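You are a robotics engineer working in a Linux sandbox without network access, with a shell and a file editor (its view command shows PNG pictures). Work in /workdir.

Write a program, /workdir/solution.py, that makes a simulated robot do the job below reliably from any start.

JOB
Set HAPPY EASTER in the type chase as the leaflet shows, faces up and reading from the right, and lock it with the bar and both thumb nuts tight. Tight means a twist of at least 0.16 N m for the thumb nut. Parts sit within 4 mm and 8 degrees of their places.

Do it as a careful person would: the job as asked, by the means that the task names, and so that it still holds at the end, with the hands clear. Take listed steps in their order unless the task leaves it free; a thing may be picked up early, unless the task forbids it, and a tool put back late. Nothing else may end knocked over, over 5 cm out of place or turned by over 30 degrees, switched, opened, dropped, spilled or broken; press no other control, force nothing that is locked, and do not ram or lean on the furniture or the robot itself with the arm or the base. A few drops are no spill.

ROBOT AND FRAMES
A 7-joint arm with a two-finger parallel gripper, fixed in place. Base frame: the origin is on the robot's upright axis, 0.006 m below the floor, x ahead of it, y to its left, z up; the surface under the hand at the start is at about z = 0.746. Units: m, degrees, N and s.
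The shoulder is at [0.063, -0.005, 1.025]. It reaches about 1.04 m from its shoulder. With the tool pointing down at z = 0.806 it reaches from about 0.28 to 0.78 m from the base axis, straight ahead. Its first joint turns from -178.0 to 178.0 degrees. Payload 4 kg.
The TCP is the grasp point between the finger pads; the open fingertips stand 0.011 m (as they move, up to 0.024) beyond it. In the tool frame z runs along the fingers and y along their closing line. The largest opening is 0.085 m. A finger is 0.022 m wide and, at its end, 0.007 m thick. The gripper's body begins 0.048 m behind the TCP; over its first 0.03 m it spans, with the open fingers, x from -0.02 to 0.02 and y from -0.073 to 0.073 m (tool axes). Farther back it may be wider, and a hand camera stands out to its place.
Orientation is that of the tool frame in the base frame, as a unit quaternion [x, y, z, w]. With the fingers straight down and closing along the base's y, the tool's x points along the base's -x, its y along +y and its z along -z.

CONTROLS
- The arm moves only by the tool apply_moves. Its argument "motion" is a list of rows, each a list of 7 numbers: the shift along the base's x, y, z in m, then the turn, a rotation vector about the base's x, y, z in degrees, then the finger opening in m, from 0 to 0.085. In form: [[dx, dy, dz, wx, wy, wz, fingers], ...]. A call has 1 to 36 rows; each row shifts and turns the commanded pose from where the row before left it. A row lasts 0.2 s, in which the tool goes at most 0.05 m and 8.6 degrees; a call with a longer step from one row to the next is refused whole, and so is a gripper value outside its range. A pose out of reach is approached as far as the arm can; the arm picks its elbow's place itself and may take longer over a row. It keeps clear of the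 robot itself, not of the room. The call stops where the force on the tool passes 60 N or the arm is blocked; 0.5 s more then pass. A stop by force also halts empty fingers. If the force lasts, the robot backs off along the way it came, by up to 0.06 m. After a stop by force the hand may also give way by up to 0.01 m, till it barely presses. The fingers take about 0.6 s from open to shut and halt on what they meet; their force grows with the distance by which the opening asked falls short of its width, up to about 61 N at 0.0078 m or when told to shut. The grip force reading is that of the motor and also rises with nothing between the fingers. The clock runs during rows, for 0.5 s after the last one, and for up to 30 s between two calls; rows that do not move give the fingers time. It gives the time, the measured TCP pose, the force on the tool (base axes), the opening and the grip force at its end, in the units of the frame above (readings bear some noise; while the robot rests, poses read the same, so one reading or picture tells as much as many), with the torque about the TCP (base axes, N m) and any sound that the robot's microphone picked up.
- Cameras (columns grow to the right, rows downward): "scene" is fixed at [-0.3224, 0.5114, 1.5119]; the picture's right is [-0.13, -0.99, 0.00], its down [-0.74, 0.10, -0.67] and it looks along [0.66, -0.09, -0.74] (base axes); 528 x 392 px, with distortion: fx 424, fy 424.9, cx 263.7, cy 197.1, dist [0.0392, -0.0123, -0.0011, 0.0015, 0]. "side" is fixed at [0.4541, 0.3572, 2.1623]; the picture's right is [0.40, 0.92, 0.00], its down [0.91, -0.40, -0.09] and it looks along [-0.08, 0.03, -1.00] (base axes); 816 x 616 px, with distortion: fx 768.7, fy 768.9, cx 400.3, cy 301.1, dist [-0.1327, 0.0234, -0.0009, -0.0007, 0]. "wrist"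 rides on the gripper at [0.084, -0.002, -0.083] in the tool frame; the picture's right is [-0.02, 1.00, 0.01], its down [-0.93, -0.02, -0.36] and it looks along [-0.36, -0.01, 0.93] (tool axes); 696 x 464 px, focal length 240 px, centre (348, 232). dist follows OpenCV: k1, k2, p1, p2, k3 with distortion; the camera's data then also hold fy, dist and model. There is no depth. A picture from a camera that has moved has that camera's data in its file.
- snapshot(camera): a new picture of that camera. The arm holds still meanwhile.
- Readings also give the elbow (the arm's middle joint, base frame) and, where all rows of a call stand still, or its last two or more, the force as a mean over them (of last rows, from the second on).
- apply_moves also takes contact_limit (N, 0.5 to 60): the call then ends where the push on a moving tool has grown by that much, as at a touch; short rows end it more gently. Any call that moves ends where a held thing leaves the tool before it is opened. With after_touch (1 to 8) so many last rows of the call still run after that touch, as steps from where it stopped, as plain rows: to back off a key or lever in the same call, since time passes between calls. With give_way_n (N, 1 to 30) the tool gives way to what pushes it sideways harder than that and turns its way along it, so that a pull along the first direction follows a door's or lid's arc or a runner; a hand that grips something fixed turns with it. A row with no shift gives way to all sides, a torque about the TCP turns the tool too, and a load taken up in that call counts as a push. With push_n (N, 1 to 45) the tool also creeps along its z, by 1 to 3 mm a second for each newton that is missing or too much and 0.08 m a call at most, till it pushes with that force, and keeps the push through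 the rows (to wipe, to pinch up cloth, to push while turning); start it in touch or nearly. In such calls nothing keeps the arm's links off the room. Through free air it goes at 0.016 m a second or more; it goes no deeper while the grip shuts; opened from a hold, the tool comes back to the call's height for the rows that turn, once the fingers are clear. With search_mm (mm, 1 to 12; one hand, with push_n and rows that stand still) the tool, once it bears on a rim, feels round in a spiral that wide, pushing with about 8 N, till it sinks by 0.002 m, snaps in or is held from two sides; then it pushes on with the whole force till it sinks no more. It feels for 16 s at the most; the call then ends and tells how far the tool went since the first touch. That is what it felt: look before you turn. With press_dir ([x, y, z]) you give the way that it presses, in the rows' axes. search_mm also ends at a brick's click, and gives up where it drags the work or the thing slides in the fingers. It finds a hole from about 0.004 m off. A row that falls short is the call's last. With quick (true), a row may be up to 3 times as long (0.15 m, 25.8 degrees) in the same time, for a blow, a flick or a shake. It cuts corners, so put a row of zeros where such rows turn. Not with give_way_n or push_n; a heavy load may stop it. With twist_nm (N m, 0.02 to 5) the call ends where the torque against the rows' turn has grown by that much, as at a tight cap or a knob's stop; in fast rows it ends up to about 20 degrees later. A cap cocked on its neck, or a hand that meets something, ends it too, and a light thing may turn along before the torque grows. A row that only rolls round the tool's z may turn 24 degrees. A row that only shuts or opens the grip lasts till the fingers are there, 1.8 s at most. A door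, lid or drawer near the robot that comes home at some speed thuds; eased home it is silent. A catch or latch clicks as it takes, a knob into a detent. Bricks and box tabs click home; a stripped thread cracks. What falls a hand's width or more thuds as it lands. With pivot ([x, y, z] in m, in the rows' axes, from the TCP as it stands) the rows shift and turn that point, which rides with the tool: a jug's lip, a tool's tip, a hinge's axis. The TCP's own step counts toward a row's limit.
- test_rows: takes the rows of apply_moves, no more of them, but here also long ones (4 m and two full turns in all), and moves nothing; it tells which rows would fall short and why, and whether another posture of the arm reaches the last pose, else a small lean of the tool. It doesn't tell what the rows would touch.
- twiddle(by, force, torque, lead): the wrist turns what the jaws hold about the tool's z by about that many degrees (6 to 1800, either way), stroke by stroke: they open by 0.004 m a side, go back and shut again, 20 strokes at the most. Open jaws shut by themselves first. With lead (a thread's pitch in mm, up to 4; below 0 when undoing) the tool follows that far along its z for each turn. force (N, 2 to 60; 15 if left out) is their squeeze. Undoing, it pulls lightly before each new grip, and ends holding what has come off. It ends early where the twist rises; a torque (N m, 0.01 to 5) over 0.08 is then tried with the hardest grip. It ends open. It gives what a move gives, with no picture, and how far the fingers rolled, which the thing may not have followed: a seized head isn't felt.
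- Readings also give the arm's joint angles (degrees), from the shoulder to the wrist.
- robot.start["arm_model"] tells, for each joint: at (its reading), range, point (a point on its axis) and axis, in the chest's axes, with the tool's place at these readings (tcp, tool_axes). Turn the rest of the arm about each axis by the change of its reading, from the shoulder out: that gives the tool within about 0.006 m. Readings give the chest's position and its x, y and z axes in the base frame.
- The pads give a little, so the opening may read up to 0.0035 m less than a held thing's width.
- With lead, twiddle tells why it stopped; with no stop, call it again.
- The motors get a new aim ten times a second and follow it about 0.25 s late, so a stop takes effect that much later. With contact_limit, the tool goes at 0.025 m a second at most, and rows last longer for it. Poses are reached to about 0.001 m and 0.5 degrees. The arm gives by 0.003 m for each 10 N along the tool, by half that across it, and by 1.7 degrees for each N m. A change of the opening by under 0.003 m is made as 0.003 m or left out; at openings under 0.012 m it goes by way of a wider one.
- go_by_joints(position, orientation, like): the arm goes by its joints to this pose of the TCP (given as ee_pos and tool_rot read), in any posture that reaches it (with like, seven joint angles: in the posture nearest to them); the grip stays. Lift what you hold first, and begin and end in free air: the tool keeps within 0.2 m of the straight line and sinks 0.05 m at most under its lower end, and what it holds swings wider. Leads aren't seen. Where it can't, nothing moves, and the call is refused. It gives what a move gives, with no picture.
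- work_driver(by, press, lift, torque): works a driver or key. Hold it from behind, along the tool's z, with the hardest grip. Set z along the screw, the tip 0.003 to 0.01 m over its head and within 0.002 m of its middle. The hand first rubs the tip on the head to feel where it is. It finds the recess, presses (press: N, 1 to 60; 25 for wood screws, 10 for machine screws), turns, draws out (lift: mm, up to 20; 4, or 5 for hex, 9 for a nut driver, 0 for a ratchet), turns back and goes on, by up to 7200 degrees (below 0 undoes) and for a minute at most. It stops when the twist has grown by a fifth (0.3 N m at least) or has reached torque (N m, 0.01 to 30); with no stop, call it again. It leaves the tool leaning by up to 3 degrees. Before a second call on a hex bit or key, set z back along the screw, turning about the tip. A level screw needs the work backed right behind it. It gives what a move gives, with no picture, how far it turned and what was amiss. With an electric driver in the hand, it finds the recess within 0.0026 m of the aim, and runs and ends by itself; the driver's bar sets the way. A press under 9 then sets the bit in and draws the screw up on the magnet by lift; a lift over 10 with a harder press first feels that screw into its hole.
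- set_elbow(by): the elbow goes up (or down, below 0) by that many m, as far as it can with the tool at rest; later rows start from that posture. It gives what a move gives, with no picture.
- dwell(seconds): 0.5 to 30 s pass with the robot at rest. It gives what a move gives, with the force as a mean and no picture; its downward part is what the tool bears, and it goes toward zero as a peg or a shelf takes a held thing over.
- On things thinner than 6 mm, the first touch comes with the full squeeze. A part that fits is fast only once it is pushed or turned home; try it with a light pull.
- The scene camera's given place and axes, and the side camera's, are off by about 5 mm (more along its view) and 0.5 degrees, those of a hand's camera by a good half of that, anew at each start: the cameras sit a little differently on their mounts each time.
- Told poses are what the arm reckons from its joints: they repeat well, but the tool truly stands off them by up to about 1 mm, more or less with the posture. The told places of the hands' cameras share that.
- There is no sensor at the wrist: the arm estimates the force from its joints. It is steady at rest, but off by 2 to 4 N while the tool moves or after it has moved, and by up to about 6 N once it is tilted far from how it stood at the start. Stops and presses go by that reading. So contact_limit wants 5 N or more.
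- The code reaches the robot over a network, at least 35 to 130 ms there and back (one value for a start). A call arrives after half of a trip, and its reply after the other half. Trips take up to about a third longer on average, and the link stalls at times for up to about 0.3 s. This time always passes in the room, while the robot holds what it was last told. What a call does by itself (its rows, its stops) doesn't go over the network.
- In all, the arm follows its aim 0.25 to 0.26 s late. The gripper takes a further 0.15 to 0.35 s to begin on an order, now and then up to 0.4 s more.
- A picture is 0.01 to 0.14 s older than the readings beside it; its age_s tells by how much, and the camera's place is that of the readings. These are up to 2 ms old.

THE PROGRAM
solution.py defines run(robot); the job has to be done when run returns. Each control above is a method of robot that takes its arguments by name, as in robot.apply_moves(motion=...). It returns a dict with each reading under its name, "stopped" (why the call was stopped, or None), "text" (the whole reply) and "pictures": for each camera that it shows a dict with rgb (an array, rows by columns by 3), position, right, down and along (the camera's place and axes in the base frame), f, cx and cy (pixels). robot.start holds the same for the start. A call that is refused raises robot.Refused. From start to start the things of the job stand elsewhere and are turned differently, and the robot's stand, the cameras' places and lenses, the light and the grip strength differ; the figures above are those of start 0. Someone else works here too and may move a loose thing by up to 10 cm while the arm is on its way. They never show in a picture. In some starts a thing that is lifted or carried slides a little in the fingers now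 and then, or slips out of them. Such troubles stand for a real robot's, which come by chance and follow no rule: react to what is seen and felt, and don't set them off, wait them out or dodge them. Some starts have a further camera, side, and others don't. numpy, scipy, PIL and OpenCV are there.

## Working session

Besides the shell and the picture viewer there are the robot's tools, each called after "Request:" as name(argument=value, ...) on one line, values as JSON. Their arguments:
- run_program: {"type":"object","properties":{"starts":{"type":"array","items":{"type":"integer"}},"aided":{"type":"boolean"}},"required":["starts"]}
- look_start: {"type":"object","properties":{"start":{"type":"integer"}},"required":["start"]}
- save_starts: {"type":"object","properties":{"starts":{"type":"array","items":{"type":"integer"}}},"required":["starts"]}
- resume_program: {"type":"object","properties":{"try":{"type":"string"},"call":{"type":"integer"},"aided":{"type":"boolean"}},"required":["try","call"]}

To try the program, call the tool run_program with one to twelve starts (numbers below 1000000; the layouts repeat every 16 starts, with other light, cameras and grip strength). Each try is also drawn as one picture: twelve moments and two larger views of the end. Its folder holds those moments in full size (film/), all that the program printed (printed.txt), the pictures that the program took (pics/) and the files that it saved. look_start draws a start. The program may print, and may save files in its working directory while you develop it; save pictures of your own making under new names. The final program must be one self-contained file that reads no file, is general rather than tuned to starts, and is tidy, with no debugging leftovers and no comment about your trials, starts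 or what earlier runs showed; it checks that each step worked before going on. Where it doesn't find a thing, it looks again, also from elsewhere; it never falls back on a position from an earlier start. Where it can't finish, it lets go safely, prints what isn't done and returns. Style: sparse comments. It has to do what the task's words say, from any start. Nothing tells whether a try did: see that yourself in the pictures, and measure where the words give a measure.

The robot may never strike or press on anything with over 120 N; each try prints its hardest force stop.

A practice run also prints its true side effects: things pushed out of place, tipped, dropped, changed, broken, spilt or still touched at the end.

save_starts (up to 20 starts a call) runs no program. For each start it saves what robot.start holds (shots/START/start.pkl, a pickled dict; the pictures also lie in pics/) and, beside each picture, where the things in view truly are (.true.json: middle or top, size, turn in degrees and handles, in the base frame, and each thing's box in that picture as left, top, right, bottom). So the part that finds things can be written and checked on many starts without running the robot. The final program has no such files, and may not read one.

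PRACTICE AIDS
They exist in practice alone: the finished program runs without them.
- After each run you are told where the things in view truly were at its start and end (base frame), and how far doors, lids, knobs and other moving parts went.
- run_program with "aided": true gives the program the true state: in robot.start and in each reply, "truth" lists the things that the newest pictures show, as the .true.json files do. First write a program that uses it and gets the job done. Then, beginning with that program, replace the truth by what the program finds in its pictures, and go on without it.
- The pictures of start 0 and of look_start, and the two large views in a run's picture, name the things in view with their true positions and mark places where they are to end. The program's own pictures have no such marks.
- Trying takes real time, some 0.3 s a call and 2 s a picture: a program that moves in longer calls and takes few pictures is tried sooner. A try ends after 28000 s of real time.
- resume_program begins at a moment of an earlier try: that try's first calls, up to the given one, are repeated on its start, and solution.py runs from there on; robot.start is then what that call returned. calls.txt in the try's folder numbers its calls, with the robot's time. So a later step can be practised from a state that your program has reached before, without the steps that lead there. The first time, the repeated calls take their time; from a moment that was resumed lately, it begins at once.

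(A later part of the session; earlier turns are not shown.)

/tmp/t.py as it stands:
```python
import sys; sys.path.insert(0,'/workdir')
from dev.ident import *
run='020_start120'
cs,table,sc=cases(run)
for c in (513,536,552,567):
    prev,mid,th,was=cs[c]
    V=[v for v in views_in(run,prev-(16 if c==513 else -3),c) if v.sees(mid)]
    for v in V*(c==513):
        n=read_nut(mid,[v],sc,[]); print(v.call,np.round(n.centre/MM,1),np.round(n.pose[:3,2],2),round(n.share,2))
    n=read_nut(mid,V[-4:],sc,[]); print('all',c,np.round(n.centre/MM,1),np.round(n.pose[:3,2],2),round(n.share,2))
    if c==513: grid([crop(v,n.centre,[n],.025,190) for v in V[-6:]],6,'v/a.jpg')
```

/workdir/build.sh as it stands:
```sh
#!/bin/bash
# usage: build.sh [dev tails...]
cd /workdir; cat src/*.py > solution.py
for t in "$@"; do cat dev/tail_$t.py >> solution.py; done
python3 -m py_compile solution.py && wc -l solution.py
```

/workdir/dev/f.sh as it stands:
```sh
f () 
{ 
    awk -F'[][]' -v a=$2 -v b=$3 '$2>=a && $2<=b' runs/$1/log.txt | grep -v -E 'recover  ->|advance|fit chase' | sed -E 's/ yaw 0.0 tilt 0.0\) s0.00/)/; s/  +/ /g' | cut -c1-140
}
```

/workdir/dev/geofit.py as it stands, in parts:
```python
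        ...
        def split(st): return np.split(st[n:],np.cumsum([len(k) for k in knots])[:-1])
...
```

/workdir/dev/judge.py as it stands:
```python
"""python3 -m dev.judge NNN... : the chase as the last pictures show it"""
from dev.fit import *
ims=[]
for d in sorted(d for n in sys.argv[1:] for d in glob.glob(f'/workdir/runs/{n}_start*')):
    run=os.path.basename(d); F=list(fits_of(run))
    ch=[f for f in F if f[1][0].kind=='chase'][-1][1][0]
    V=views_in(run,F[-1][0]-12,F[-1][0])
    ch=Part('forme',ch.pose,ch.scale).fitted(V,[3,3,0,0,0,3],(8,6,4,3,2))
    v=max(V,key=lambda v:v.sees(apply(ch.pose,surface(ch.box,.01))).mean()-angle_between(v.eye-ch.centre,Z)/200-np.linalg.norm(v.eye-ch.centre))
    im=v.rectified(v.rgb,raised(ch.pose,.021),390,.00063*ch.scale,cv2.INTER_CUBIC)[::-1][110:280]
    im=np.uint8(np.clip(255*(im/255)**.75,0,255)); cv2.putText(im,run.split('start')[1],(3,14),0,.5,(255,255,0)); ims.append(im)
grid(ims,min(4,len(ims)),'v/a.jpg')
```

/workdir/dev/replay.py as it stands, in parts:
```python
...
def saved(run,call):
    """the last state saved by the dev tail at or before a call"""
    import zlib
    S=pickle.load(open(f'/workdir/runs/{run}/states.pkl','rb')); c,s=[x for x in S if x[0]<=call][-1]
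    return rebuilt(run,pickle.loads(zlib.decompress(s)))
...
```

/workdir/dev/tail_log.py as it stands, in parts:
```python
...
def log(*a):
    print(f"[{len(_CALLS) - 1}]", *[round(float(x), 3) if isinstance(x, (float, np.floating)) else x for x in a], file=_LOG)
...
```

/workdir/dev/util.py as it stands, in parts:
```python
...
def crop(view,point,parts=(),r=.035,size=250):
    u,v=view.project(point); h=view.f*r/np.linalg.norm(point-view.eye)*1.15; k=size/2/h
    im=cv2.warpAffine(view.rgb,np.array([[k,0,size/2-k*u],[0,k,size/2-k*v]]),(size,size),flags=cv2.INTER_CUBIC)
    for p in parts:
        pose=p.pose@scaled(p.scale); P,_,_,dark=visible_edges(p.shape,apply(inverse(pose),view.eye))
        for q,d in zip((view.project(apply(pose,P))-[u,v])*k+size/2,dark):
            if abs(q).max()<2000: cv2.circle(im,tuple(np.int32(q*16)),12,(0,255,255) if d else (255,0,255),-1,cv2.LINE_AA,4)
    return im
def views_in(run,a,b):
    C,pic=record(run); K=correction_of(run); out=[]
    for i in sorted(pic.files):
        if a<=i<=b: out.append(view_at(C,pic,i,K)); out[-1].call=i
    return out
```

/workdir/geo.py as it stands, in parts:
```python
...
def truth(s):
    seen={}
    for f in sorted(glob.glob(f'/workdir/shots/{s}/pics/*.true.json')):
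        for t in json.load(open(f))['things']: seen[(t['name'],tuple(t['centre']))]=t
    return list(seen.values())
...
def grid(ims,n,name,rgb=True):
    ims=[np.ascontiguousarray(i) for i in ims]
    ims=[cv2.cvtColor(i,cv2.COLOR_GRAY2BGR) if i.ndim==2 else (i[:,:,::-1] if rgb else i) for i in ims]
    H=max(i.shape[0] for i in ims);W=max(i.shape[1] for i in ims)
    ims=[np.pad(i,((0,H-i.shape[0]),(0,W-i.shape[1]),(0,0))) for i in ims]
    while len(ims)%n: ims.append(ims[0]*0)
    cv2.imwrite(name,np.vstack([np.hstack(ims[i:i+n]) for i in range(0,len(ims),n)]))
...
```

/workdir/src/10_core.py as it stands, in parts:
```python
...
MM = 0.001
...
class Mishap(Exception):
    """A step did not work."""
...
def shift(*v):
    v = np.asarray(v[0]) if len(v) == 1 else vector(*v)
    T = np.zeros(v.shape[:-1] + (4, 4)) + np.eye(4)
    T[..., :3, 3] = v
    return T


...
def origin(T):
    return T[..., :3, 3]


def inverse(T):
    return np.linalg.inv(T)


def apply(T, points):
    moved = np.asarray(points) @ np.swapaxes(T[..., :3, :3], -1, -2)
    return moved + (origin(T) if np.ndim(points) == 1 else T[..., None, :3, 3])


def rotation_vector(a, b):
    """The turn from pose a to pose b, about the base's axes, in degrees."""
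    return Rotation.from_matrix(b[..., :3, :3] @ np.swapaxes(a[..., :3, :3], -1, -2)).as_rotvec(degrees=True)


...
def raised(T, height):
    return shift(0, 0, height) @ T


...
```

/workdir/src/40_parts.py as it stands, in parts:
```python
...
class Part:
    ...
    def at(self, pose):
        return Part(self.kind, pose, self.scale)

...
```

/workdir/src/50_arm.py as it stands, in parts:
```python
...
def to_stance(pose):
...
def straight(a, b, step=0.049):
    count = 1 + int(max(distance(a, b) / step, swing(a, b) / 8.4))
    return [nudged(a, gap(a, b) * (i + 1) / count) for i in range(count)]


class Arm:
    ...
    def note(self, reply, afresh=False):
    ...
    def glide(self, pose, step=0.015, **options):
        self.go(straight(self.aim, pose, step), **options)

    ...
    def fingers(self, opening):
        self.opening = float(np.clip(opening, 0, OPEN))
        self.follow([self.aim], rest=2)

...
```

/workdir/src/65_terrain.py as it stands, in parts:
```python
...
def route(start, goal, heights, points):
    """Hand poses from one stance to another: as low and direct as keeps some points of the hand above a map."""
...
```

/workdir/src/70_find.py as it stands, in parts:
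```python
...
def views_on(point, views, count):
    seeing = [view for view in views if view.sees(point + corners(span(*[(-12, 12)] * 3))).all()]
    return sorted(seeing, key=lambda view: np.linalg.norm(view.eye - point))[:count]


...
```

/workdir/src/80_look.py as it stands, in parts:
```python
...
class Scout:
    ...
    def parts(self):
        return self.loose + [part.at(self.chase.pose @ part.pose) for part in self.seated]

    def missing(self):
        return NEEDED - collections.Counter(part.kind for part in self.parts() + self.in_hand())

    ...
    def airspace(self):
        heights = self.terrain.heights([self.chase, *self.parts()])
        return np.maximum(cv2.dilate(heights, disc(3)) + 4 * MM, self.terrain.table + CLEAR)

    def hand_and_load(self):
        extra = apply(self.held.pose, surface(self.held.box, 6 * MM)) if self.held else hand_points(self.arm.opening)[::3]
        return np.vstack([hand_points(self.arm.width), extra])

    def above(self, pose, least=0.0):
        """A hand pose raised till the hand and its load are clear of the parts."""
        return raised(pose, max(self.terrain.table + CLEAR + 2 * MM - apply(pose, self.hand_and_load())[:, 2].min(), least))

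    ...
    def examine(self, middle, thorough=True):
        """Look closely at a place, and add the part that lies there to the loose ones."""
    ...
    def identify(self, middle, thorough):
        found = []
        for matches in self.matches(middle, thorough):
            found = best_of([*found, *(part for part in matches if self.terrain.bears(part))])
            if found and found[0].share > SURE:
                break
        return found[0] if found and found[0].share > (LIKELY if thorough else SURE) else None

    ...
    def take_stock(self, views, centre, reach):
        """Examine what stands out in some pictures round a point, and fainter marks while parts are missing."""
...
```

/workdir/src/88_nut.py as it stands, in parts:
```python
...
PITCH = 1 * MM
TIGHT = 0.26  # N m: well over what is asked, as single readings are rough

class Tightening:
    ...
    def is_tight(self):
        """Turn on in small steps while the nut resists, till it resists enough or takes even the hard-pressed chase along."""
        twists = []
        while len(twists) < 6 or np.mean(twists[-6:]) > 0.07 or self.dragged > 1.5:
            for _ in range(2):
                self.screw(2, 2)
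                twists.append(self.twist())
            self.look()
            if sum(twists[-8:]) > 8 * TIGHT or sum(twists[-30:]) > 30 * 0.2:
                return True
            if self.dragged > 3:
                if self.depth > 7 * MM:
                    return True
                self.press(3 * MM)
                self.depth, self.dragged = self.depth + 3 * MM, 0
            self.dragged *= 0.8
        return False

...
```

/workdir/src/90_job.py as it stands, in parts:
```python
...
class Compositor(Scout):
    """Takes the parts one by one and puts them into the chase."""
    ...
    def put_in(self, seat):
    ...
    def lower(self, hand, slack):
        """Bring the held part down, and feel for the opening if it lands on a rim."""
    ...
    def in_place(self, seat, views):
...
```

Request:
run_program(starts=[128,123,124,125,126,127])

```text
start 128: the program ran to its end; ended at 1450 s after 903 calls; force stops 0; side effects: none; picture: runs/022_start128/film.png
truly, at the start (base frame, m): type chase middle [0.435, 0.503, 0.76], turned -102.0 degrees; daisy ornament block middle [0.255, 0.823, 0.758], turned -58.0 degrees; letter h block middle [0.304, 0.679, 0.766], turned 99.0 degrees; letter a block middle [0.575, 0.123, 0.766], turned 1.0 degrees; letter p block middle [0.522, 0.217, 0.766], turned 17.0 degrees; letter p block middle [0.129, 0.695, 0.766], turned 30.0 degrees; letter y block middle [0.297, 0.563, 0.766], turned -39.0 degrees; daisy ornament block middle [0.652, 0.426, 0.758], turned -43.0 degrees; letter e block middle [0.341, 0.763, 0.758], turned 29.0 degrees; letter a block middle [0.7, 0.346, 0.758], turned -67.0 degrees; letter s block middle [0.022, 0.643, 0.758], turned 115.0 degrees; letter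 t block middle [0.419, 0.186, 0.758], turned -70.0 degrees; letter e block middle [0.214, 0.589, 0.766], turned 31.0 degrees; letter r block middle [0.456, 0.153, 0.758], turned 32.0 degrees; egg ornament block middle [0.359, 0.72, 0.758], turned 111.0 degrees; lock bar middle [0.605, 0.324, 0.76], turned 128.0 degrees
truly, at the end (base frame, m): type chase middle [0.436, 0.503, 0.76], turned -102.0 degrees; daisy ornament block middle [0.473, 0.554, 0.763], turned 78.0 degrees; letter h block middle [0.452, 0.459, 0.763], turned -102.0 degrees; letter a block middle [0.457, 0.48, 0.763], turned -102.0 degrees; letter p block middle [0.461, 0.499, 0.763], turned -102.0 degrees; letter p block middle [0.465, 0.517, 0.763], turned -102.0 degrees; letter y block middle [0.469, 0.536, 0.763], turned -102.0 degrees; daisy ornament block middle [0.449, 0.441, 0.763], turned 78.0 degrees; letter e block middle [0.415, 0.525, 0.763], turned -102.0 degrees; letter a block middle [0.404, 0.471, 0.763], turned -102.0 degrees; letter s block middle [0.408, 0.489, 0.763], turned -102.0 degrees; letter t block middle [0.412, 0.507, 0.763], turned -102.0 degrees; letter e block middle [0.4, 0.452, 0.763], turned -102.0 degrees; letter r block middle [0.419, 0.544, 0.763], turned -102.0 degrees; egg ornament block middle [0.423, 0.564, 0.763], turned -102.0 degrees; lock bar middle [0.437, 0.504, 0.757], turned 78.0 degrees
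HAPPY EASTER is set and both nuts are tight.

start 123: the program ran to its end; ended at 1307 s after 850 calls; force stops 0; side effects: none; picture: runs/022_start123/film.png
truly, at the start (base frame, m): type chase middle [0.604, 0.065, 0.751], turned 114.0 degrees; daisy ornament block middle [0.37, 0.248, 0.749], turned -78.0 degrees; letter h block middle [0.519, -0.302, 0.758], turned 112.0 degrees; letter a block middle [0.696, 0.46, 0.749], turned 144.0 degrees; letter p block middle [0.365, 0.366, 0.749], turned 37.0 degrees; letter p block middle [0.345, -0.147, 0.749], turned 108.0 degrees; letter y block middle [0.672, 0.229, 0.749], turned -6.0 degrees; daisy ornament block middle [0.354, -0.065, 0.749], turned 58.0 degrees; letter e block middle [0.372, 0.455, 0.749], turned 71.0 degrees; letter a block middle [0.345, -0.297, 0.749], turned 144.0 degrees; letter s block middle [0.569, 0.434, 0.758], turned -97.0 degrees; letter t block middle [0.515, -0.098, 0.758], turned 113.0 degrees; letter e block middle [0.432, 0.274, 0.758], turned 170.0 degrees; letter r block middle [0.575, -0.107, 0.758], turned 166.0 degrees; egg ornament block middle [0.65, 0.377, 0.749], turned 143.0 degrees; lock bar middle [0.677, -0.225, 0.749], turned 29.0 degrees
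truly, at the end (base frame, m): type chase middle [0.605, 0.065, 0.751], turned 113.0 degrees; daisy ornament block middle [0.604, 0.007, 0.754], turned -67.0 degrees; letter h block middle [0.569, 0.089, 0.754], turned -67.0 degrees; letter a block middle [0.577, 0.071, 0.754], turned 113.0 degrees; letter p block middle [0.59, 0.039, 0.754], turned 113.0 degrees; letter p block middle [0.584, 0.055, 0.754], turned 113.0 degrees; letter y block middle [0.597, 0.023, 0.754], turned 113.0 degrees; daisy ornament block middle [0.563, 0.105, 0.754], turned -67.0 degrees; letter e block middle [0.632, 0.059, 0.754], turned 113.0 degrees; letter a block middle [0.613, 0.106, 0.754], turned 113.0 degrees; letter s block middle [0.619, 0.09, 0.754], turned 113.0 degrees; letter t block middle [0.625, 0.074, 0.754], turned 113.0 degrees; letter e block middle [0.606, 0.122, 0.754], turned 113.0 degrees; letter r block middle [0.638, 0.043, 0.754], turned 113.0 degrees; egg ornament block middle [0.645, 0.026, 0.754], turned 114.0 degrees; lock bar middle [0.605, 0.064, 0.749], turned -67.0 degrees
HAPPY EASTER is set and both nuts are tight.

start 124: the program ran to its end; ended at 1175 s after 728 calls; force stops 0; side effects: none; picture: runs/022_start124/film.png
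truly, at the start (base frame, m): type chase middle [0.443, -0.056, 0.758], turned 147.0 degrees; daisy ornament block middle [0.374, 0.289, 0.764], turned 127.0 degrees; letter h block middle [0.27, -0.244, 0.756], turned 166.0 degrees; letter a block middle [0.503, 0.293, 0.764], turned -30.0 degrees; letter p block middle [0.552, 0.078, 0.756], turned 27.0 degrees; letter p block middle [0.366, -0.432, 0.764], turned 96.0 degrees; letter y block middle [0.312, 0.251, 0.756], turned 124.0 degrees; daisy ornament block middle [0.259, -0.377, 0.756], turned -19.0 degrees; letter e block middle [0.636, 0.285, 0.756], turned -139.0 degrees; letter a block middle [0.582, -0.191, 0.756], turned 120.0 degrees; letter s block middle [0.429, 0.096, 0.753], turned -136.0 degrees; letter t block middle [0.587, -0.299, 0.756], turned 82.0 degrees; letter e block middle [0.627, 0.175, 0.756], turned -52.0 degrees; letter r block middle [0.329, -0.337, 0.764], turned 158.0 degrees; egg ornament block middle [0.618, 0.111, 0.756], turned -45.0 degrees; lock bar middle [0.532, -0.382, 0.759], turned -49.0 degrees
truly, at the end (base frame, m): type chase middle [0.445, -0.053, 0.758], turned 147.0 degrees; daisy ornament block middle [0.388, -0.043, 0.761], turned 147.0 degrees; letter h block middle [0.402, -0.052, 0.761], turned 147.0 degrees; letter a block middle [0.428, -0.015, 0.761], turned 147.0 degrees; letter p block middle [0.433, -0.072, 0.761], turned 147.0 degrees; letter p block middle [0.447, -0.081, 0.761], turned 147.0 degrees; letter y block middle [0.462, -0.091, 0.761], turned 147.0 degrees; daisy ornament block middle [0.476, -0.101, 0.761], turned -34.0 degrees; letter e block middle [0.47, -0.042, 0.761], turned 147.0 degrees; letter a block middle [0.418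, -0.062, 0.761], turned 147.0 degrees; letter s block middle [0.442, -0.024, 0.761], turned 147.0 degrees; letter t block middle [0.456, -0.034, 0.761], turned 147.0 degrees; letter e block middle [0.414, -0.006, 0.761], turned 147.0 degrees; letter r block middle [0.484, -0.052, 0.761], turned 147.0 degrees; egg ornament block middle [0.499, -0.061, 0.761], turned 147.0 degrees; lock bar middle [0.445, -0.053, 0.756], turned -33.0 degrees
HAPPY EASTER is set and both nuts are tight.

start 125: the program ran to its end; ended at 1330 s after 765 calls; force stops 0; side effects: none; picture: runs/022_start125/film.png
truly, at the start (base frame, m): type chase middle [0.398, 0.409, 0.75], turned -126.0 degrees; daisy ornament block middle [0.21, 0.389, 0.748], turned -163.0 degrees; letter h block middle [0.769, 0.227, 0.748], turned 97.0 degrees; letter a block middle [0.134, 0.555, 0.755], turned 54.0 degrees; letter p block middle [0.022, 0.564, 0.748], turned -155.0 degrees; letter p block middle [0.635, 0.364, 0.748], turned -134.0 degrees; letter y block middle [0.341, 0.593, 0.755], turned 21.0 degrees; daisy ornament block middle [0.653, 0.047, 0.748], turned 129.0 degrees; letter e block middle [0.24, 0.443, 0.755], turned -178.0 degrees; letter a block middle [0.47, 0.086, 0.748], turned 115.0 degrees; letter s block middle [0.202, 0.69, 0.755], turned -149.0 degrees; letter t block middle [0.533, 0.008, 0.748], turned 97.0 degrees; letter e block middle [0.161, 0.45, 0.748], turned 34.0 degrees; letter r block middle [0.396, 0.168, 0.748], turned 160.0 degrees; egg ornament block middle [0.11, 0.496, 0.748], turned -151.0 degrees; lock bar middle [0.545, 0.293, 0.75], turned 161.0 degrees
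truly, at the end (base frame, m): type chase middle [0.399, 0.409, 0.75], turned -127.0 degrees; daisy ornament block middle [0.384, 0.347, 0.753], turned -127.0 degrees; letter h block middle [0.395, 0.362, 0.753], turned -127.0 degrees; letter a block middle [0.407, 0.379, 0.753], turned -127.0 degrees; letter p block middle [0.431, 0.409, 0.753], turned -127.0 degrees; letter p block middle [0.419, 0.394, 0.753], turned -127.0 degrees; letter y block middle [0.442, 0.425, 0.753], turned -127.0 degrees; daisy ornament block middle [0.454, 0.439, 0.753], turned 53.0 degrees; letter e block middle [0.344, 0.378, 0.753], turned -127.0 degrees; letter a block middle [0.356, 0.393, 0.753], turned -127.0 degrees; letter s block middle [0.368, 0.408, 0.753], turned -127.0 degrees; letter t block middle [0.378, 0.423, 0.753], turned -127.0 degrees; letter e block middle [0.389, 0.438, 0.753], turned -127.0 degrees; letter r block middle [0.4, 0.453, 0.753], turned -127.0 degrees; egg ornament block middle [0.413, 0.469, 0.753], turned -127.0 degrees; lock bar middle [0.399, 0.409, 0.747], turned -127.0 degrees
HAPPY EASTER is set and both nuts are tight.

start 126: the program ran to its end; ended at 1427 s after 846 calls; force stops 0; side effects: none; picture: runs/022_start126/film.png
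truly, at the start (base frame, m): type chase middle [0.338, 0.438, 0.751], turned -150.0 degrees; daisy ornament block middle [0.116, 0.471, 0.746], turned 27.0 degrees; letter h block middle [0.59, 0.139, 0.749], turned 125.0 degrees; letter a block middle [0.302, 0.682, 0.749], turned 79.0 degrees; letter p block middle [0.162, 0.568, 0.758], turned -164.0 degrees; letter p block middle [0.645, 0.316, 0.75], turned 129.0 degrees; letter y block middle [0.202, 0.77, 0.749], turned -160.0 degrees; daisy ornament block middle [0.348, 0.17, 0.749], turned -2.0 degrees; letter e block middle [0.497, 0.396, 0.758], turned 164.0 degrees; letter a block middle [0.572, 0.419, 0.749], turned -170.0 degrees; letter s block middle [0.018, 0.698, 0.758], turned -13.0 degrees; letter t block middle [0.388, 0.354, 0.747], turned -8.0 degrees; letter e block middle [0.053, 0.482, 0.749], turned -81.0 degrees; letter r block middle [0.099, 0.706, 0.758], turned -43.0 degrees; egg ornament block middle [-0.052, 0.607, 0.749], turned -117.0 degrees; lock bar middle [0.542, 0.316, 0.752], turned 148.0 degrees
truly, at the end (base frame, m): type chase middle [0.339, 0.438, 0.751], turned -151.0 degrees; daisy ornament block middle [0.303, 0.392, 0.754], turned -150.0 degrees; letter h block middle [0.318, 0.4, 0.754], turned -150.0 degrees; letter a block middle [0.297, 0.441, 0.754], turned -151.0 degrees; letter p block middle [0.351, 0.419, 0.754], turned -150.0 degrees; letter p block middle [0.366, 0.427, 0.754], turned -150.0 degrees; letter y block middle [0.382, 0.436, 0.754], turned -150.0 degrees; daisy ornament block middle [0.397, 0.444, 0.754], turned -150.0 degrees; letter e block middle [0.281, 0.432, 0.754], turned -151.0 degrees; letter a block middle [0.335, 0.41,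 0.754], turned -150.0 degrees; letter s block middle [0.312, 0.449, 0.754], turned -151.0 degrees; letter t block middle [0.327, 0.458, 0.754], turned -151.0 degrees; letter e block middle [0.342, 0.466, 0.754], turned -151.0 degrees; letter r block middle [0.357, 0.475, 0.754], turned -151.0 degrees; egg ornament block middle [0.372, 0.484, 0.754], turned -150.0 degrees; lock bar middle [0.339, 0.438, 0.749], turned -150.0 degrees
HAPPY EASTER is set and both nuts are tight.

start 127: the program ran to its end; ended at 1218 s after 747 calls; force stops 0; side effects: none; picture: runs/022_start127/film.png
truly, at the start (base frame, m): type chase middle [0.361, 0.358, 0.746], turned -97.0 degrees; daisy ornament block middle [0.239, 0.619, 0.74], turned 89.0 degrees; letter h block middle [0.662, 0.052, 0.747], turned 84.0 degrees; letter a block middle [0.113, 0.394, 0.744], turned -41.0 degrees; letter p block middle [0.33, 0.583, 0.744], turned 116.0 degrees; letter p block middle [0.141, 0.456, 0.752], turned -89.0 degrees; letter y block middle [0.02, 0.424, 0.744], turned 72.0 degrees; daisy ornament block middle [0.422, 0.122, 0.744], turned -49.0 degrees; letter e block middle [0.261, 0.649, 0.744], turned -41.0 degrees; letter a block middle [0.481, 0.036, 0.744], turned 143.0 degrees; letter s block middle [0.114, 0.643, 0.752], turned -124.0 degrees; letter t block middle [0.49, 0.175, 0.752], turned 11.0 degrees; letter e block middle [0.519, 0.094, 0.752], turned -6.0 degrees; letter r block middle [0.442, 0.084, 0.744], turned -93.0 degrees; egg ornament block middle [0.125, 0.605, 0.752], turned 32.0 degrees; lock bar middle [0.661, 0.271, 0.744], turned -167.0 degrees
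truly, at the end (base frame, m): type chase middle [0.363, 0.354, 0.746], turned -98.0 degrees; daisy ornament block middle [0.395, 0.405, 0.749], turned 82.0 degrees; letter h block middle [0.381, 0.314, 0.749], turned 82.0 degrees; letter a block middle [0.384, 0.333, 0.749], turned -98.0 degrees; letter p block middle [0.387, 0.352, 0.749], turned -98.0 degrees; letter p block middle [0.389, 0.369, 0.749], turned -98.0 degrees; letter y block middle [0.392, 0.387, 0.749], turned -98.0 degrees; daisy ornament block middle [0.379, 0.296, 0.749], turned -98.0 degrees; letter e block middle [0.342, 0.374, 0.749], turned -98.0 degrees; letter a block middle [0.335, 0.322, 0.749], turned -98.0 degrees; letter s block middle [0.337, 0.339, 0.749], turned -98.0 degrees; letter t block middle [0.34, 0.357, 0.749], turned -98.0 degrees; letter e block middle [0.332, 0.304, 0.749], turned -98.0 degrees; letter r block middle [0.344, 0.392, 0.749], turned -98.0 degrees; egg ornament block middle [0.346, 0.41, 0.749], turned -98.0 degrees; lock bar middle [0.363, 0.354, 0.743], turned 82.0 degrees
HAPPY EASTER is set and both nuts are tight.
```

```bash
cd /workdir && cat > dev/sum.sh <<'EOF'
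#!/bin/bash
# summary of the logs of a run number
for d in /workdir/runs/$1_start${2:-*}; do L=$d/log.txt
echo "== $(basename $d) $(tail -1 $L) takes $(grep -c '\] take ' $L) searches $(grep -c '\] search' $L) overviews $(grep -c '\] overview' $L) feel $(grep -c search_mm $L) none $(grep -c 'identify.*None' $L)"
grep -E '\] take (block|B|N)\(|!!|apply_moves|in_place.*False|NUT|Trace|Error|take_stock.*\(\{.[a-zA-Z]' $L | grep -v -E 'twist_nm|contact_limit|search_mm|no place to look|apply_moves.*left the tool|recover +it slipped' | sed -E 's/ yaw 0.0 tilt 0.0\) s0.00/)/; s/apply_moves //; s/  +/ /g; s/; the commanded.*//; s/(idle [-0-9.]+).*(.{90})$/\1 ..\2/' | cut -c1-160 | head -${3:-25}; done
EOF
dev/sum.sh 022 '*' 16
```

```text
== 022_start123 [850] real 1381.942 cpu 99.926 takes 19 searches 0 overviews 1 feel 1 none 0
[555] NUT total 2584 sweep 312 depth 3.0 idle 0.01 ..2:-3(h-0.4) 12:-7(h-0.4) 12:-6(h-0.5) 12:11(h-0.5) 8S:26(h-0.5) 23 7 4 42 49 6 45 19 49 64
[837] NUT total 2580 sweep 120 depth 3.0 idle 0.04 ..10(h0.0) 12:11(h-0.0) 12:6(h-0.4) 12:-2(h-0.4) 12:16(h-0.5) 12:41(h-0.5) 37 35 39 43 37 49
== 022_start124 [728] real 1200.158 cpu 96.573 takes 19 searches 1 overviews 2 feel 2 none 0
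[109] take_stock [443 -55 762] 0.8 -> None ({'S': 1}, ['block', 'N', 'B'])
[123] in_place bar(0.0 0.0 0.0) -> False 
[534] NUT total 2241 sweep 312 depth 3.0 idle 0.13 ..) 12:26(h0.7) 12:18(h0.7) 12:-1(h0.7) 12:10(h0.7) 12:13(h0.7) 9S:6(h0.6) 32 43 40 68 68 62
[715] NUT total 2252 sweep 312 depth 3.0 idle 0.17 ..2) 12:11(h-0.2) 12:16(h-0.2) 12:20(h-0.2) 12:33(h-0.3) 4S:3(h-0.3) 42 36 42 48 56 55 70 72
== 022_start125 [765] real 1322.692 cpu 122.695 takes 20 searches 1 overviews 1 feel 1 none 0
[149] in_place bar(0.0 0.0 0.0) -> False 
[261] !! put_in Y(-38.1 25.4 0.0) stopped in row 6: the held thing left the tool
[549] NUT total 2588 sweep 312 depth 3.0 idle 0.02 ..:-3(h0.9) 12:0(h0.8) 12:7(h0.8) 12:-13(h0.8) 10S:-9(h0.7) 2 -1 4 7 33 16 39 15 24 51 28 56
[752] NUT total 2586 sweep 312 depth 3.0 idle -0.025 .. 13 14 6 -5 -7 -10 12:-3(h-0.4) 12:18(h-0.4) 28 13 -20 6 9 22 22 28 27 25 7 22 30 22 33 28
== 022_start126 [846] real 1489.224 cpu 94.877 takes 24 searches 1 overviews 1 feel 0 none 0
[380] !! take R(99.6 706.4 746.9 yaw -43.1 tilt 0.0) s0.91 grip(c7 w23 r14 lean0) it is not where it was
[601] NUT total 2545 sweep 312 depth 3.0 idle 0.12 ..7) 12:18(h0.6) 12:0(h0.6) 10S:24(h0.6) 21 6 15 13 0 17 7S:13(h0.6) 37 36 37 68 47 46 70 81
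[833] NUT total 2545 sweep 312 depth 3.0 idle 0.09 ..12:9(h-0.2) 12:1(h-0.2) 12:9(h-0.4) 12:27(h-0.5) 17 13 34 10 20 22 20 17 32 25 40 32 56 75
== 022_start127 [747] real 1280.782 cpu 98.146 takes 21 searches 0 overviews 1 feel 2 none 0
[572] NUT total 1907 sweep 312 depth 3.0 idle -0.13 ..12:-7(h-0.0) 12:-27(h-0.1) 12:-20(h-0.1) 12:-2(h-0.1) 7S:-11(h-0.2) 22 15 18 27 10 8 21 28
[734] NUT total 1914 sweep 312 depth 3.0 idle -0.11 ..-14(h-0.3) 12:0(h-0.3) 4:0(h-0.3) 12:-11(h-0.1) 12:0(h-0.1) 6S:-3(h-0.1) 21 24 28 21 31 28
== 022_start128 [903] real 1409.188 cpu 125.854 takes 23 searches 1 overviews 2 feel 1 none 4
[123] take_stock [435 503 763] 0.8 -> None ({'A': 1}, ['block', 'N', 'B'])
[331] take_stock [435 503 763] 0.9 -> None ({'A': 1}, ['N', 'B', 'block'])
[331] take block(698.9 345.6 745.8 yaw 112.9 tilt 0.0) s0.96 grip(c3 w21 r14 lean8) t=561
[649] NUT total 2069 sweep 312 depth 3.0 idle -0.03 ...2) 12:6(h-0.3) 12:-5(h-0.3) 12:-4(h-0.3) 12:7(h-0.4) 5S:-2(h-0.4) 22 17 31 15 18 28 36 36
[890] NUT total 2075 sweep 132 depth 3.0 idle -0.04 ..2) 12:8(h-0.2) 12:-11(h-0.3) 12:2(h-0.3) 12:-7(h-0.3) 12:18(h-0.4) 26 15 13 14 48 48 26 37
```

```bash
cd /workdir && cp solution.py dev/sol_022.py && sed -i 's/min(4,len(ims))/min(3,len(ims))/' dev/judge.py && mkdir -p old && mv runs/020_start112 old/ && python3 -m dev.judge 020 022
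```

```text
(no output)
```

View /workdir/v/a.jpg

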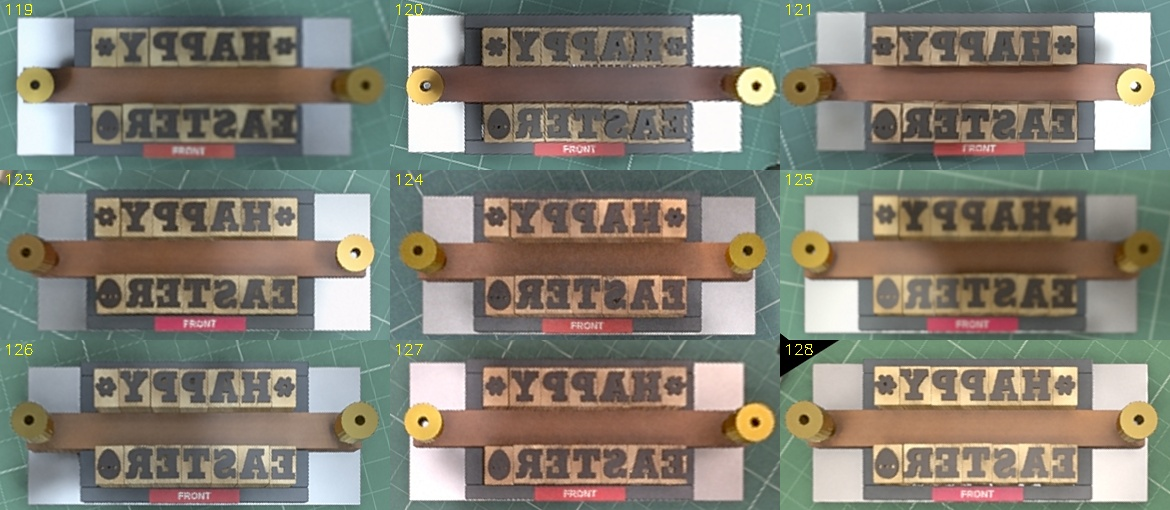

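```bash
cd /workdir && python3 - <<'EOF'
import sys; sys.path.insert(0,'/workdir')
from dev.ed import *
sub('88','if sum(twists[-8:]) > 8 * TIGHT or sum(twists[-30:]) > 30 * 0.2:','if any(sum(twists[-count:]) > count * least for count, least in TIGHT.items()):',
'TIGHT = 0.26  # N m: well over what is asked, as single readings are rough','TIGHT = {4: 0.32, 8: 0.26, 30: 0.2}  # mean twist in N m over so many readings; single ones are rough')
from dev.util import *
print(truth(9)[11])
EOF
cat > dev/tail_chaos.py <<'EOF'

_rng, _DROPPED, _NOW = np.random.default_rng(), [], {}
def _truth_of(kind):
    name = {"bar": "lock bar", "daisy": "daisy", "egg": "egg", "nut": "nut"}.get(kind, "letter %s " % kind.lower())
    seen = [c[2]["truth"] for c in _CALLS if c[0] == "snapshot" and c[2].get("truth")][-3:]
    return [t for T in seen for t in T if name in t["name"]]
def _put_in(self, seat, f=Compositor.put_in):
    if seat not in _DROPPED:
        _DROPPED.append(seat); arm = self.arm
        goal = self.chase.pose @ seat.pose
        spot = apply(self.chase.pose, _rng.uniform(-1, 1, 3) * [0.1, 0.05, 0])
        if _rng.random() < 0.85: goal = shift((spot - origin(goal)) * [1, 1, 0] * _rng.uniform(0.1, 1) * (0.5 if seat.kind == "bar" else 1)) @ goal
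        poses = route(arm.stance, to_stance(self.above(goal @ inverse(self.held.pose))), self.airspace(), self.hand_and_load())
        poses = np.array([arm.aim, *(p for a, b in zip([arm.aim, *poses], poses) for p in straight(a, b))])
        rows = [s + [arm.opening] for s in np.c_[np.diff(origin(poses), axis=0), rotation_vector(poses[:-1], poses[1:])].round(6).tolist()]
        for r in rows[-1:]: r[6] = arm.width + 0.012
        rows += [[0.0] * 6 + [rows[-1][6]]] * 3
        for part in (rows[:-30], rows[-30:]):
            for i in range(0, len(part), 36): arm.note(arm.robot.apply_moves(motion=part[i:i + 36]), True)
        shut, arm.opening = arm.opening, rows[-1][6]
        arm.glide(raised(arm.aim, 0.02)); arm.fingers(shut)
        _NOW["kind"] = seat.kind; log("DROP", seat.kind)
        raise Mishap("dropped")
    if seat.kind == "nut" and sum(s.kind == "nut" for s in _DROPPED) == 2: raise SystemExit
    if seat.kind == "nut":
        _DROPPED.remove(seat); _DROPPED.append(seat.at(seat.pose)); return self.put_in(seat)
    f(self, seat)
def _search(self, views, centre, reach, f=Compositor.search):
    kind = _NOW.pop("kind", None)
    T = [t for t in _truth_of(kind) if all(np.linalg.norm(p.centre - t["centre"]) > 0.008 for p in self.parts())][:1] if kind else []
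    for t in T: log("TRUTH", kind, np.round(apply(inverse(self.chase.pose), np.array(t["centre"])) / MM), t)
    f(self, views, centre, reach)
    if kind and self.missing()[kind]:
        log("NOTFOUND", kind)
        for t in T * (kind != "bar"): log("HINT", self.examine(np.array(t["centre"]) + _rng.normal(0, 0.002, 3)))
Compositor.put_in, Compositor.search = _put_in, _search
def _job(self, f=Compositor.do_job):
    with contextlib.suppress(SystemExit): f(self)
Compositor.do_job = _job
EOF
./build.sh log job chaos
```

```text
{'name': 'letter t block', 'centre': [0.696, 0.218, 0.75], 'size': [0.02, 0.025, 0.024], 'yaw': -158.0, 'tilt': 90, 'foot_top_z': [0.74, 0.76], 'box': [247, 408, 262, 423]}
2000 solution.py
```

Request:
run_program(starts=[18,21], aided=true)

```text
start 18: the program ran to its end; ended at 1732 s after 999 calls; force stops 1, the hardest at 72 N; side effects: none; picture: runs/023_start18/film.png
truly, at the start (base frame, m): type chase middle [0.498, 0.004, 0.751], turned 133.0 degrees; daisy ornament block middle [0.593, 0.315, 0.756], turned 142.0 degrees; letter h block middle [0.59, -0.217, 0.749], turned 136.0 degrees; letter a block middle [0.328, 0.276, 0.749], turned -66.0 degrees; letter p block middle [0.345, 0.375, 0.749], turned 81.0 degrees; letter p block middle [0.274, -0.257, 0.749], turned 96.0 degrees; letter y block middle [0.424, -0.291, 0.756], turned -116.0 degrees; daisy ornament block middle [0.325, -0.196, 0.749], turned 112.0 degrees; letter e block middle [0.585, 0.214, 0.756], turned -75.0 degrees; letter a block middle [0.517, 0.187, 0.756], turned -117.0 degrees; letter s block middle [0.457, 0.186, 0.756], turned -65.0 degrees; letter t block middle [0.278, -0.184, 0.749], turned -118.0 degrees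; letter e block middle [0.558, 0.316, 0.756], turned -8.0 degrees; letter r block middle [0.592, -0.162, 0.749], turned -53.0 degrees; egg ornament block middle [0.658, 0.223, 0.749], turned 105.0 degrees; lock bar middle [0.504, -0.317, 0.751], turned -75.0 degrees
truly, at the end (base frame, m): type chase middle [0.498, 0.004, 0.751], turned 133.0 degrees; daisy ornament block middle [0.526, 0.006, 0.755], turned -136.0 degrees; letter h block middle [0.453, 0.016, 0.754], turned 133.0 degrees; letter a block middle [0.328, 0.276, 0.749], turned -66.0 degrees; letter p block middle [0.492, -0.026, 0.754], turned 133.0 degrees; letter p block middle [0.48, -0.013, 0.754], turned 133.0 degrees; letter y block middle [0.506, -0.04, 0.754], turned 133.0 degrees; daisy ornament block middle [0.441, 0.029, 0.754], turned -47.0 degrees; letter e block middle [0.585, 0.214, 0.756], turned -75.0 degrees; letter a block middle [0.467, 0.001, 0.754], turned 133.0 degrees; letter s block middle [0.457, 0.186, 0.756], turned -65.0 degrees; letter t block middle [0.278, -0.184, 0.749], turned -118.0 degrees; letter e block middle [0.558, 0.316, 0.756], turned -8.0 degrees; letter r block middle [0.592, -0.162, 0.749], turned -53.0 degrees; egg ornament block middle [0.658, 0.223, 0.749], turned 105.0 degrees; lock bar middle [0.498, 0.004, 0.748], turned -47.0 degrees
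Stopped: daisy: it was not found. Not in place: daisy, A, E, E, S, T, R, egg, nut, nut.

start 21: the program ran to its end; ended at 2402 s after 1302 calls; force stops 0; side effects: none; picture: runs/023_start21/film.png
truly, at the start (base frame, m): type chase middle [0.571, 0.049, 0.748], turned 159.0 degrees; daisy ornament block middle [0.514, -0.141, 0.754], turned 141.0 degrees; letter h block middle [0.438, -0.22, 0.745], turned 166.0 degrees; letter a block middle [0.668, 0.424, 0.747], turned -98.0 degrees; letter p block middle [0.359, 0.353, 0.747], turned -99.0 degrees; letter p block middle [0.534, 0.446, 0.754], turned 87.0 degrees; letter y block middle [0.45, 0.418, 0.754], turned -81.0 degrees; daisy ornament block middle [0.692, -0.256, 0.754], turned -121.0 degrees; letter e block middle [0.371, 0.425, 0.747], turned 10.0 degrees; letter a block middle [0.455, -0.186, 0.754], turned 163.0 degrees; letter s block middle [0.363, 0.206, 0.747], turned 22.0 degrees; letter t block middle [0.703, -0.204, 0.75], turned -49.0 degrees; letter e block middle [0.54, 0.235, 0.754], turned -135.0 degrees; letter r block middle [0.725, -0.148, 0.747], turned 19.0 degrees; egg ornament block middle [0.413, 0.223, 0.747], turned -171.0 degrees; lock bar middle [0.628, -0.182, 0.749], turned 92.0 degrees
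truly, at the end (base frame, m): type chase middle [0.571, 0.049, 0.748], turned 159.0 degrees; daisy ornament block middle [0.538, 0.086, 0.753], turned -111.0 degrees; letter h block middle [0.528, 0.041, 0.751], turned 158.0 degrees; letter a block middle [0.546, 0.033, 0.751], turned 158.0 degrees; letter p block middle [0.579, 0.021, 0.751], turned 158.0 degrees; letter p block middle [0.563, 0.027, 0.751], turned 158.0 degrees; letter y block middle [0.596, 0.014, 0.751], turned 158.0 degrees; daisy ornament block middle [0.512, 0.047, 0.751], turned -21.0 degrees; letter e block middle [0.371, 0.425, 0.747], turned 10.0 degrees; letter a block middle [0.598, 0.062, 0.755], turned 158.0 degrees; letter s block middle [0.363, 0.206, 0.747], turned 22.0 degrees; letter t block middle [0.703, -0.204, 0.75], turned -49.0 degrees; letter e block middle [0.54, 0.235, 0.754], turned -135.0 degrees; letter r block middle [0.725, -0.148, 0.747], turned 19.0 degrees; egg ornament block middle [0.413, 0.223, 0.747], turned -171.0 degrees; lock bar middle [0.572, 0.049, 0.746], turned -22.0 degrees
Stopped: daisy: it was not found. Not in place: daisy, A, E, E, S, T, R, egg, nut, nut.
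```

```bash
cd /workdir && cat > dev/ch.sh <<'EOF'
#!/bin/bash
for d in /workdir/runs/$1_start${2:-*}; do echo "== $(basename $d) $(tail -1 $d/log.txt)"; grep -E 'TRUTH|NOTFOUND|HINT|!!|Trace|Error|in_place.*False|identify.*-> [a-zA-Z]+\(' $d/log.txt | awk '/TRUTH/{p=1} p' | grep -v -E 'dropped|no place to look|recover +it slipped' | sed -E "s/\{'name.*//; s/ yaw 0.0 tilt 0.0\) s0.00/)/; s/identify \[.*\] (True|False) -> //; s/\([-0-9. ]+ yaw [-0-9.]+/(/; s/  +/ /g" | cut -c1-120 | tr '\n' ' ' | sed -E 's/\[([0-9]+)\] TRUTH/\n[\1]/g'; echo; done
EOF
chmod +x dev/ch.sh; dev/ch.sh 023
```

```text
== 023_start18 [999] real 1453.915 cpu 392.284

[127] bar [32. 11. 17.]  [127] NOTFOUND bar [179] !! take bar( tilt 6.4) s0.83 grip(c17 w24 r14 lean8) it slid in the fingers 
[229] daisy [46. 21. 15.]  [233] NOTFOUND daisy [241] daisy( tilt 63.3) s0.74  [241] HINT True [241] !! advance daisy(57.4 24.8 0.0) daisy( tilt 0.0) s0.89 there is no room to put it in [241] !! advance daisy(57.4 24.8 0.0) daisy( tilt 0.0) s0.89 there is no room to put it in [256] daisy( tilt 0.0) s0.93  [285] H( tilt 0.0) s0.91  
[306] H [24. 28. 17.]  [310] NOTFOUND H [322] H( tilt 90.7) s0.82  [322] HINT True [341] H( tilt 90.0) s0.85  [356] H( tilt 0.0) s0.91  
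[390] A [14. 25. 17.]  [396] NOTFOUND A [406] A( tilt 58.0) s0.87  [406] HINT True [406] !! advance A(19.1 24.8 0.0) A( tilt 0.0) s0.92 there is no room to put it in [406] !! advance A(19.1 24.8 0.0) A( tilt 0.0) s0.92 there is no room to put it in [421] A( tilt 0.0) s0.87  
[454] P [-7. 25. 16.]  [472] NOTFOUND P [476] P( tilt 58.7) s0.75  [476] HINT True [476] !! advance P(-0.2 24.8 0.0) P( tilt 0.0) s0.90 there is no room to put it in [476] !! advance P(-0.2 24.8 0.0) P( tilt 0.0) s0.90 there is no room to put it in [482] !! take P( tilt 58.7) s0.75 grip(c19 w18 r14 lean45) it slid in the fingers [492] P( tilt 0.0) s0.95  
[525] P [-31. 27. 16.]  [533] P( tilt 40.1) s0.90  [548] P( tilt 0.0) s0.95  
[581] Y [-15. 28. 35.]  [597] NOTFOUND Y [601] Y( tilt 0.0) s0.94  [601] HINT True 
[634] daisy [-18. -22. 13.]  [654] NOTFOUND daisy [666] block( tilt 40.2) s0.91  [666] HINT True [719] !! look_at [-168 150 750] a pose is out of reach [857] !! look_at [-164 152 750] a pose is out of reach [918] !! look_at [-168 152 750] a pose is out of reach [919] !! look_at [-234 16 750] a pose is out of reach [920] !! look_at [-248 -44 750] a pose is out of reach [993] !! look_at [ 740 -490 750] stopped in row 22: the force on the tool passed its limit at 72 N (the readings are fro [999] !! install daisy(-54.8 24.8 0.0) daisy: it was not found 
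== 023_start21 [1302] real 2109.366 cpu 657.026

[149] bar [-0. -4. 23.]  [159] NOTFOUND bar [217] N( tilt 90.0) s0.80  [229] N( tilt 0.0) s0.86  [255] !! take bar( tilt 2.0) s0.76 grip(c8 w23 r14 lean0) it slid in the fingers [258] !! set_down [ 13 615 773 86 0 8] it slid in the fingers [262] !! set_down [ 14 617 770 -113 -3 -8] the place on the mat is not free 
[333] daisy [ 45. -22. 12.]  [347] NOTFOUND daisy [355] block( tilt 89.3) s0.74  [355] HINT True [426] N( tilt 90.0) s0.80  [438] N( tilt 0.0) s0.86  [471] B( tilt 90.0) s0.78  [535] N( tilt 90.0) s0.76  [547] B( tilt 0.0) s0.86  [580] B( tilt 90.0) s0.77  [644] B( tilt 90.0) s0.77  [646] B( tilt 0.0) s0.87  [675] H( tilt 0.0) s0.88  
[695] H [-36. -22. 14.]  [699] NOTFOUND H [711] H( tilt 58.4) s0.77  [711] HINT True [726] H( tilt 0.0) s0.83  
[759] A [-21. -22. 14.]  [765] NOTFOUND A [767] A( tilt 57.5) s0.80  [767] HINT True [782] A( tilt 0.0) s0.90  [797] !! take P( tilt 0.0) s0.89 grip(c7 w23 r14 lean0) it is not where it was [802] !! look_at [359 353 750] a pose is out of reach [803] !! look_at [359 353 750] a pose is out of reach [804] !! look_at [359 353 750] a pose is out of reach [816] P( tilt 0.0) s0.92  
[839] P [72. 5. 22.]  [843] NOTFOUND P [845] P( tilt 0.0) s0.88  [845] HINT True 
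[878] P [ 62. -83. 3.]  [882] NOTFOUND P [892] P( tilt 90.0) s0.89  [892] HINT True [907] P( tilt 0.0) s0.88  
[940] Y [-38. 24. 15.]  [946] NOTFOUND Y [950] Y( tilt 48.2) s0.84  [950] HINT True [965] Y( tilt 0.0) s0.90  [1302] !! install daisy(-52.1 23.6 0.0) daisy: it was not found 
```

```bash
cd /workdir && cat > dev/drops.py <<'EOF'
from dev.replay import *
import re
def drops(*runs):
    for run in runs:
        for l in open(f'/workdir/runs/{run}/log.txt'):
            m=re.match(r'\[(\d+)\] TRUTH (\w+) \[.*?\] (\{.*\})',l)
            if m:
                c=int(m[1]); yield run,c,m[2],np.array(eval(m[3])['centre']),saved(run,c),views_in(run,c-9,c)
EOF
cat > /tmp/t.py <<'EOF'
import sys; sys.path.insert(0,'/workdir')
from dev.drops import *
ims=[]
for run,c,k,p,j,V in drops('023_start18','023_start21'):
    im=crop(views_on(p,V,1)[0],p,[],.06,200); cv2.putText(im,str(c),(3,14),0,.5,(255,255,0)); ims.append(im)
grid(ims,6,'v/a.jpg')
EOF
python3 /tmp/t.py; . dev/f.sh; f 023_start18 988 993 | cut -c1-200; python3 - <<'EOF'
import pickle
C=pickle.load(open('/workdir/runs/023_start18/calls.pkl','rb'))
r=C[993][2]; print(r['ee_pos'],r['tool_rot'],r['joint angles'],r['force'],r['stopped'])
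C=pickle.load(open('/workdir/runs/023_start21/calls.pkl','rb'))
for i in (800,802,803): r=C[i][2]; print(r['ee_pos'],r['joint angles'],r['text'].split('\n')[-1][:200])
EOF
```

```text
[988] identify [ -30 -312 750] False -> None 
[992] identify [-234 18 750] False -> None 
[993] apply_moves [] row 22: the force on the tool passed its limit at 72 N (the readings are from after the stop) [-0.9, 4.3, 0.5] 
[993] !! look_at [ 740 -490 750] stopped in row 22: the force on the tool passed its limit at 72 N (the readings are from after the stop); t
[-0.2675, -0.5048, 0.8669] [-0.295, 0.944, -0.121, -0.081] [-114.5, 39.7, 19.0, 88.3, -28.3, 40.9, 1.9] [-0.9, 4.3, 0.5] stopped in row 22: the force on the tool passed its limit at 72 N (the readings are from after the stop); the commanded pose is now the measured one
[0.2642, 0.4482, 0.888] [108.8, 35.3, 59.3, 111.3, -46.5, 38.5, -35.2] chest axes: [[1.0, 0.0, 0.0], [0.0, 1.0, 0.0], [0.0, 0.0, 1.0]]
[0.2603, 0.4384, 0.8875] [110.9, 35.2, 62.0, 113.4, -48.7, 38.6, -32.7] chest axes: [[1.0, 0.0, 0.0], [0.0, 1.0, 0.0], [0.0, 0.0, 1.0]]
[0.2605, 0.4384, 0.8873] [110.9, 35.3, 62.0, 113.4, -48.6, 38.6, -32.7] chest axes: [[1.0, 0.0, 0.0], [0.0, 1.0, 0.0], [0.0, 0.0, 1.0]]
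```

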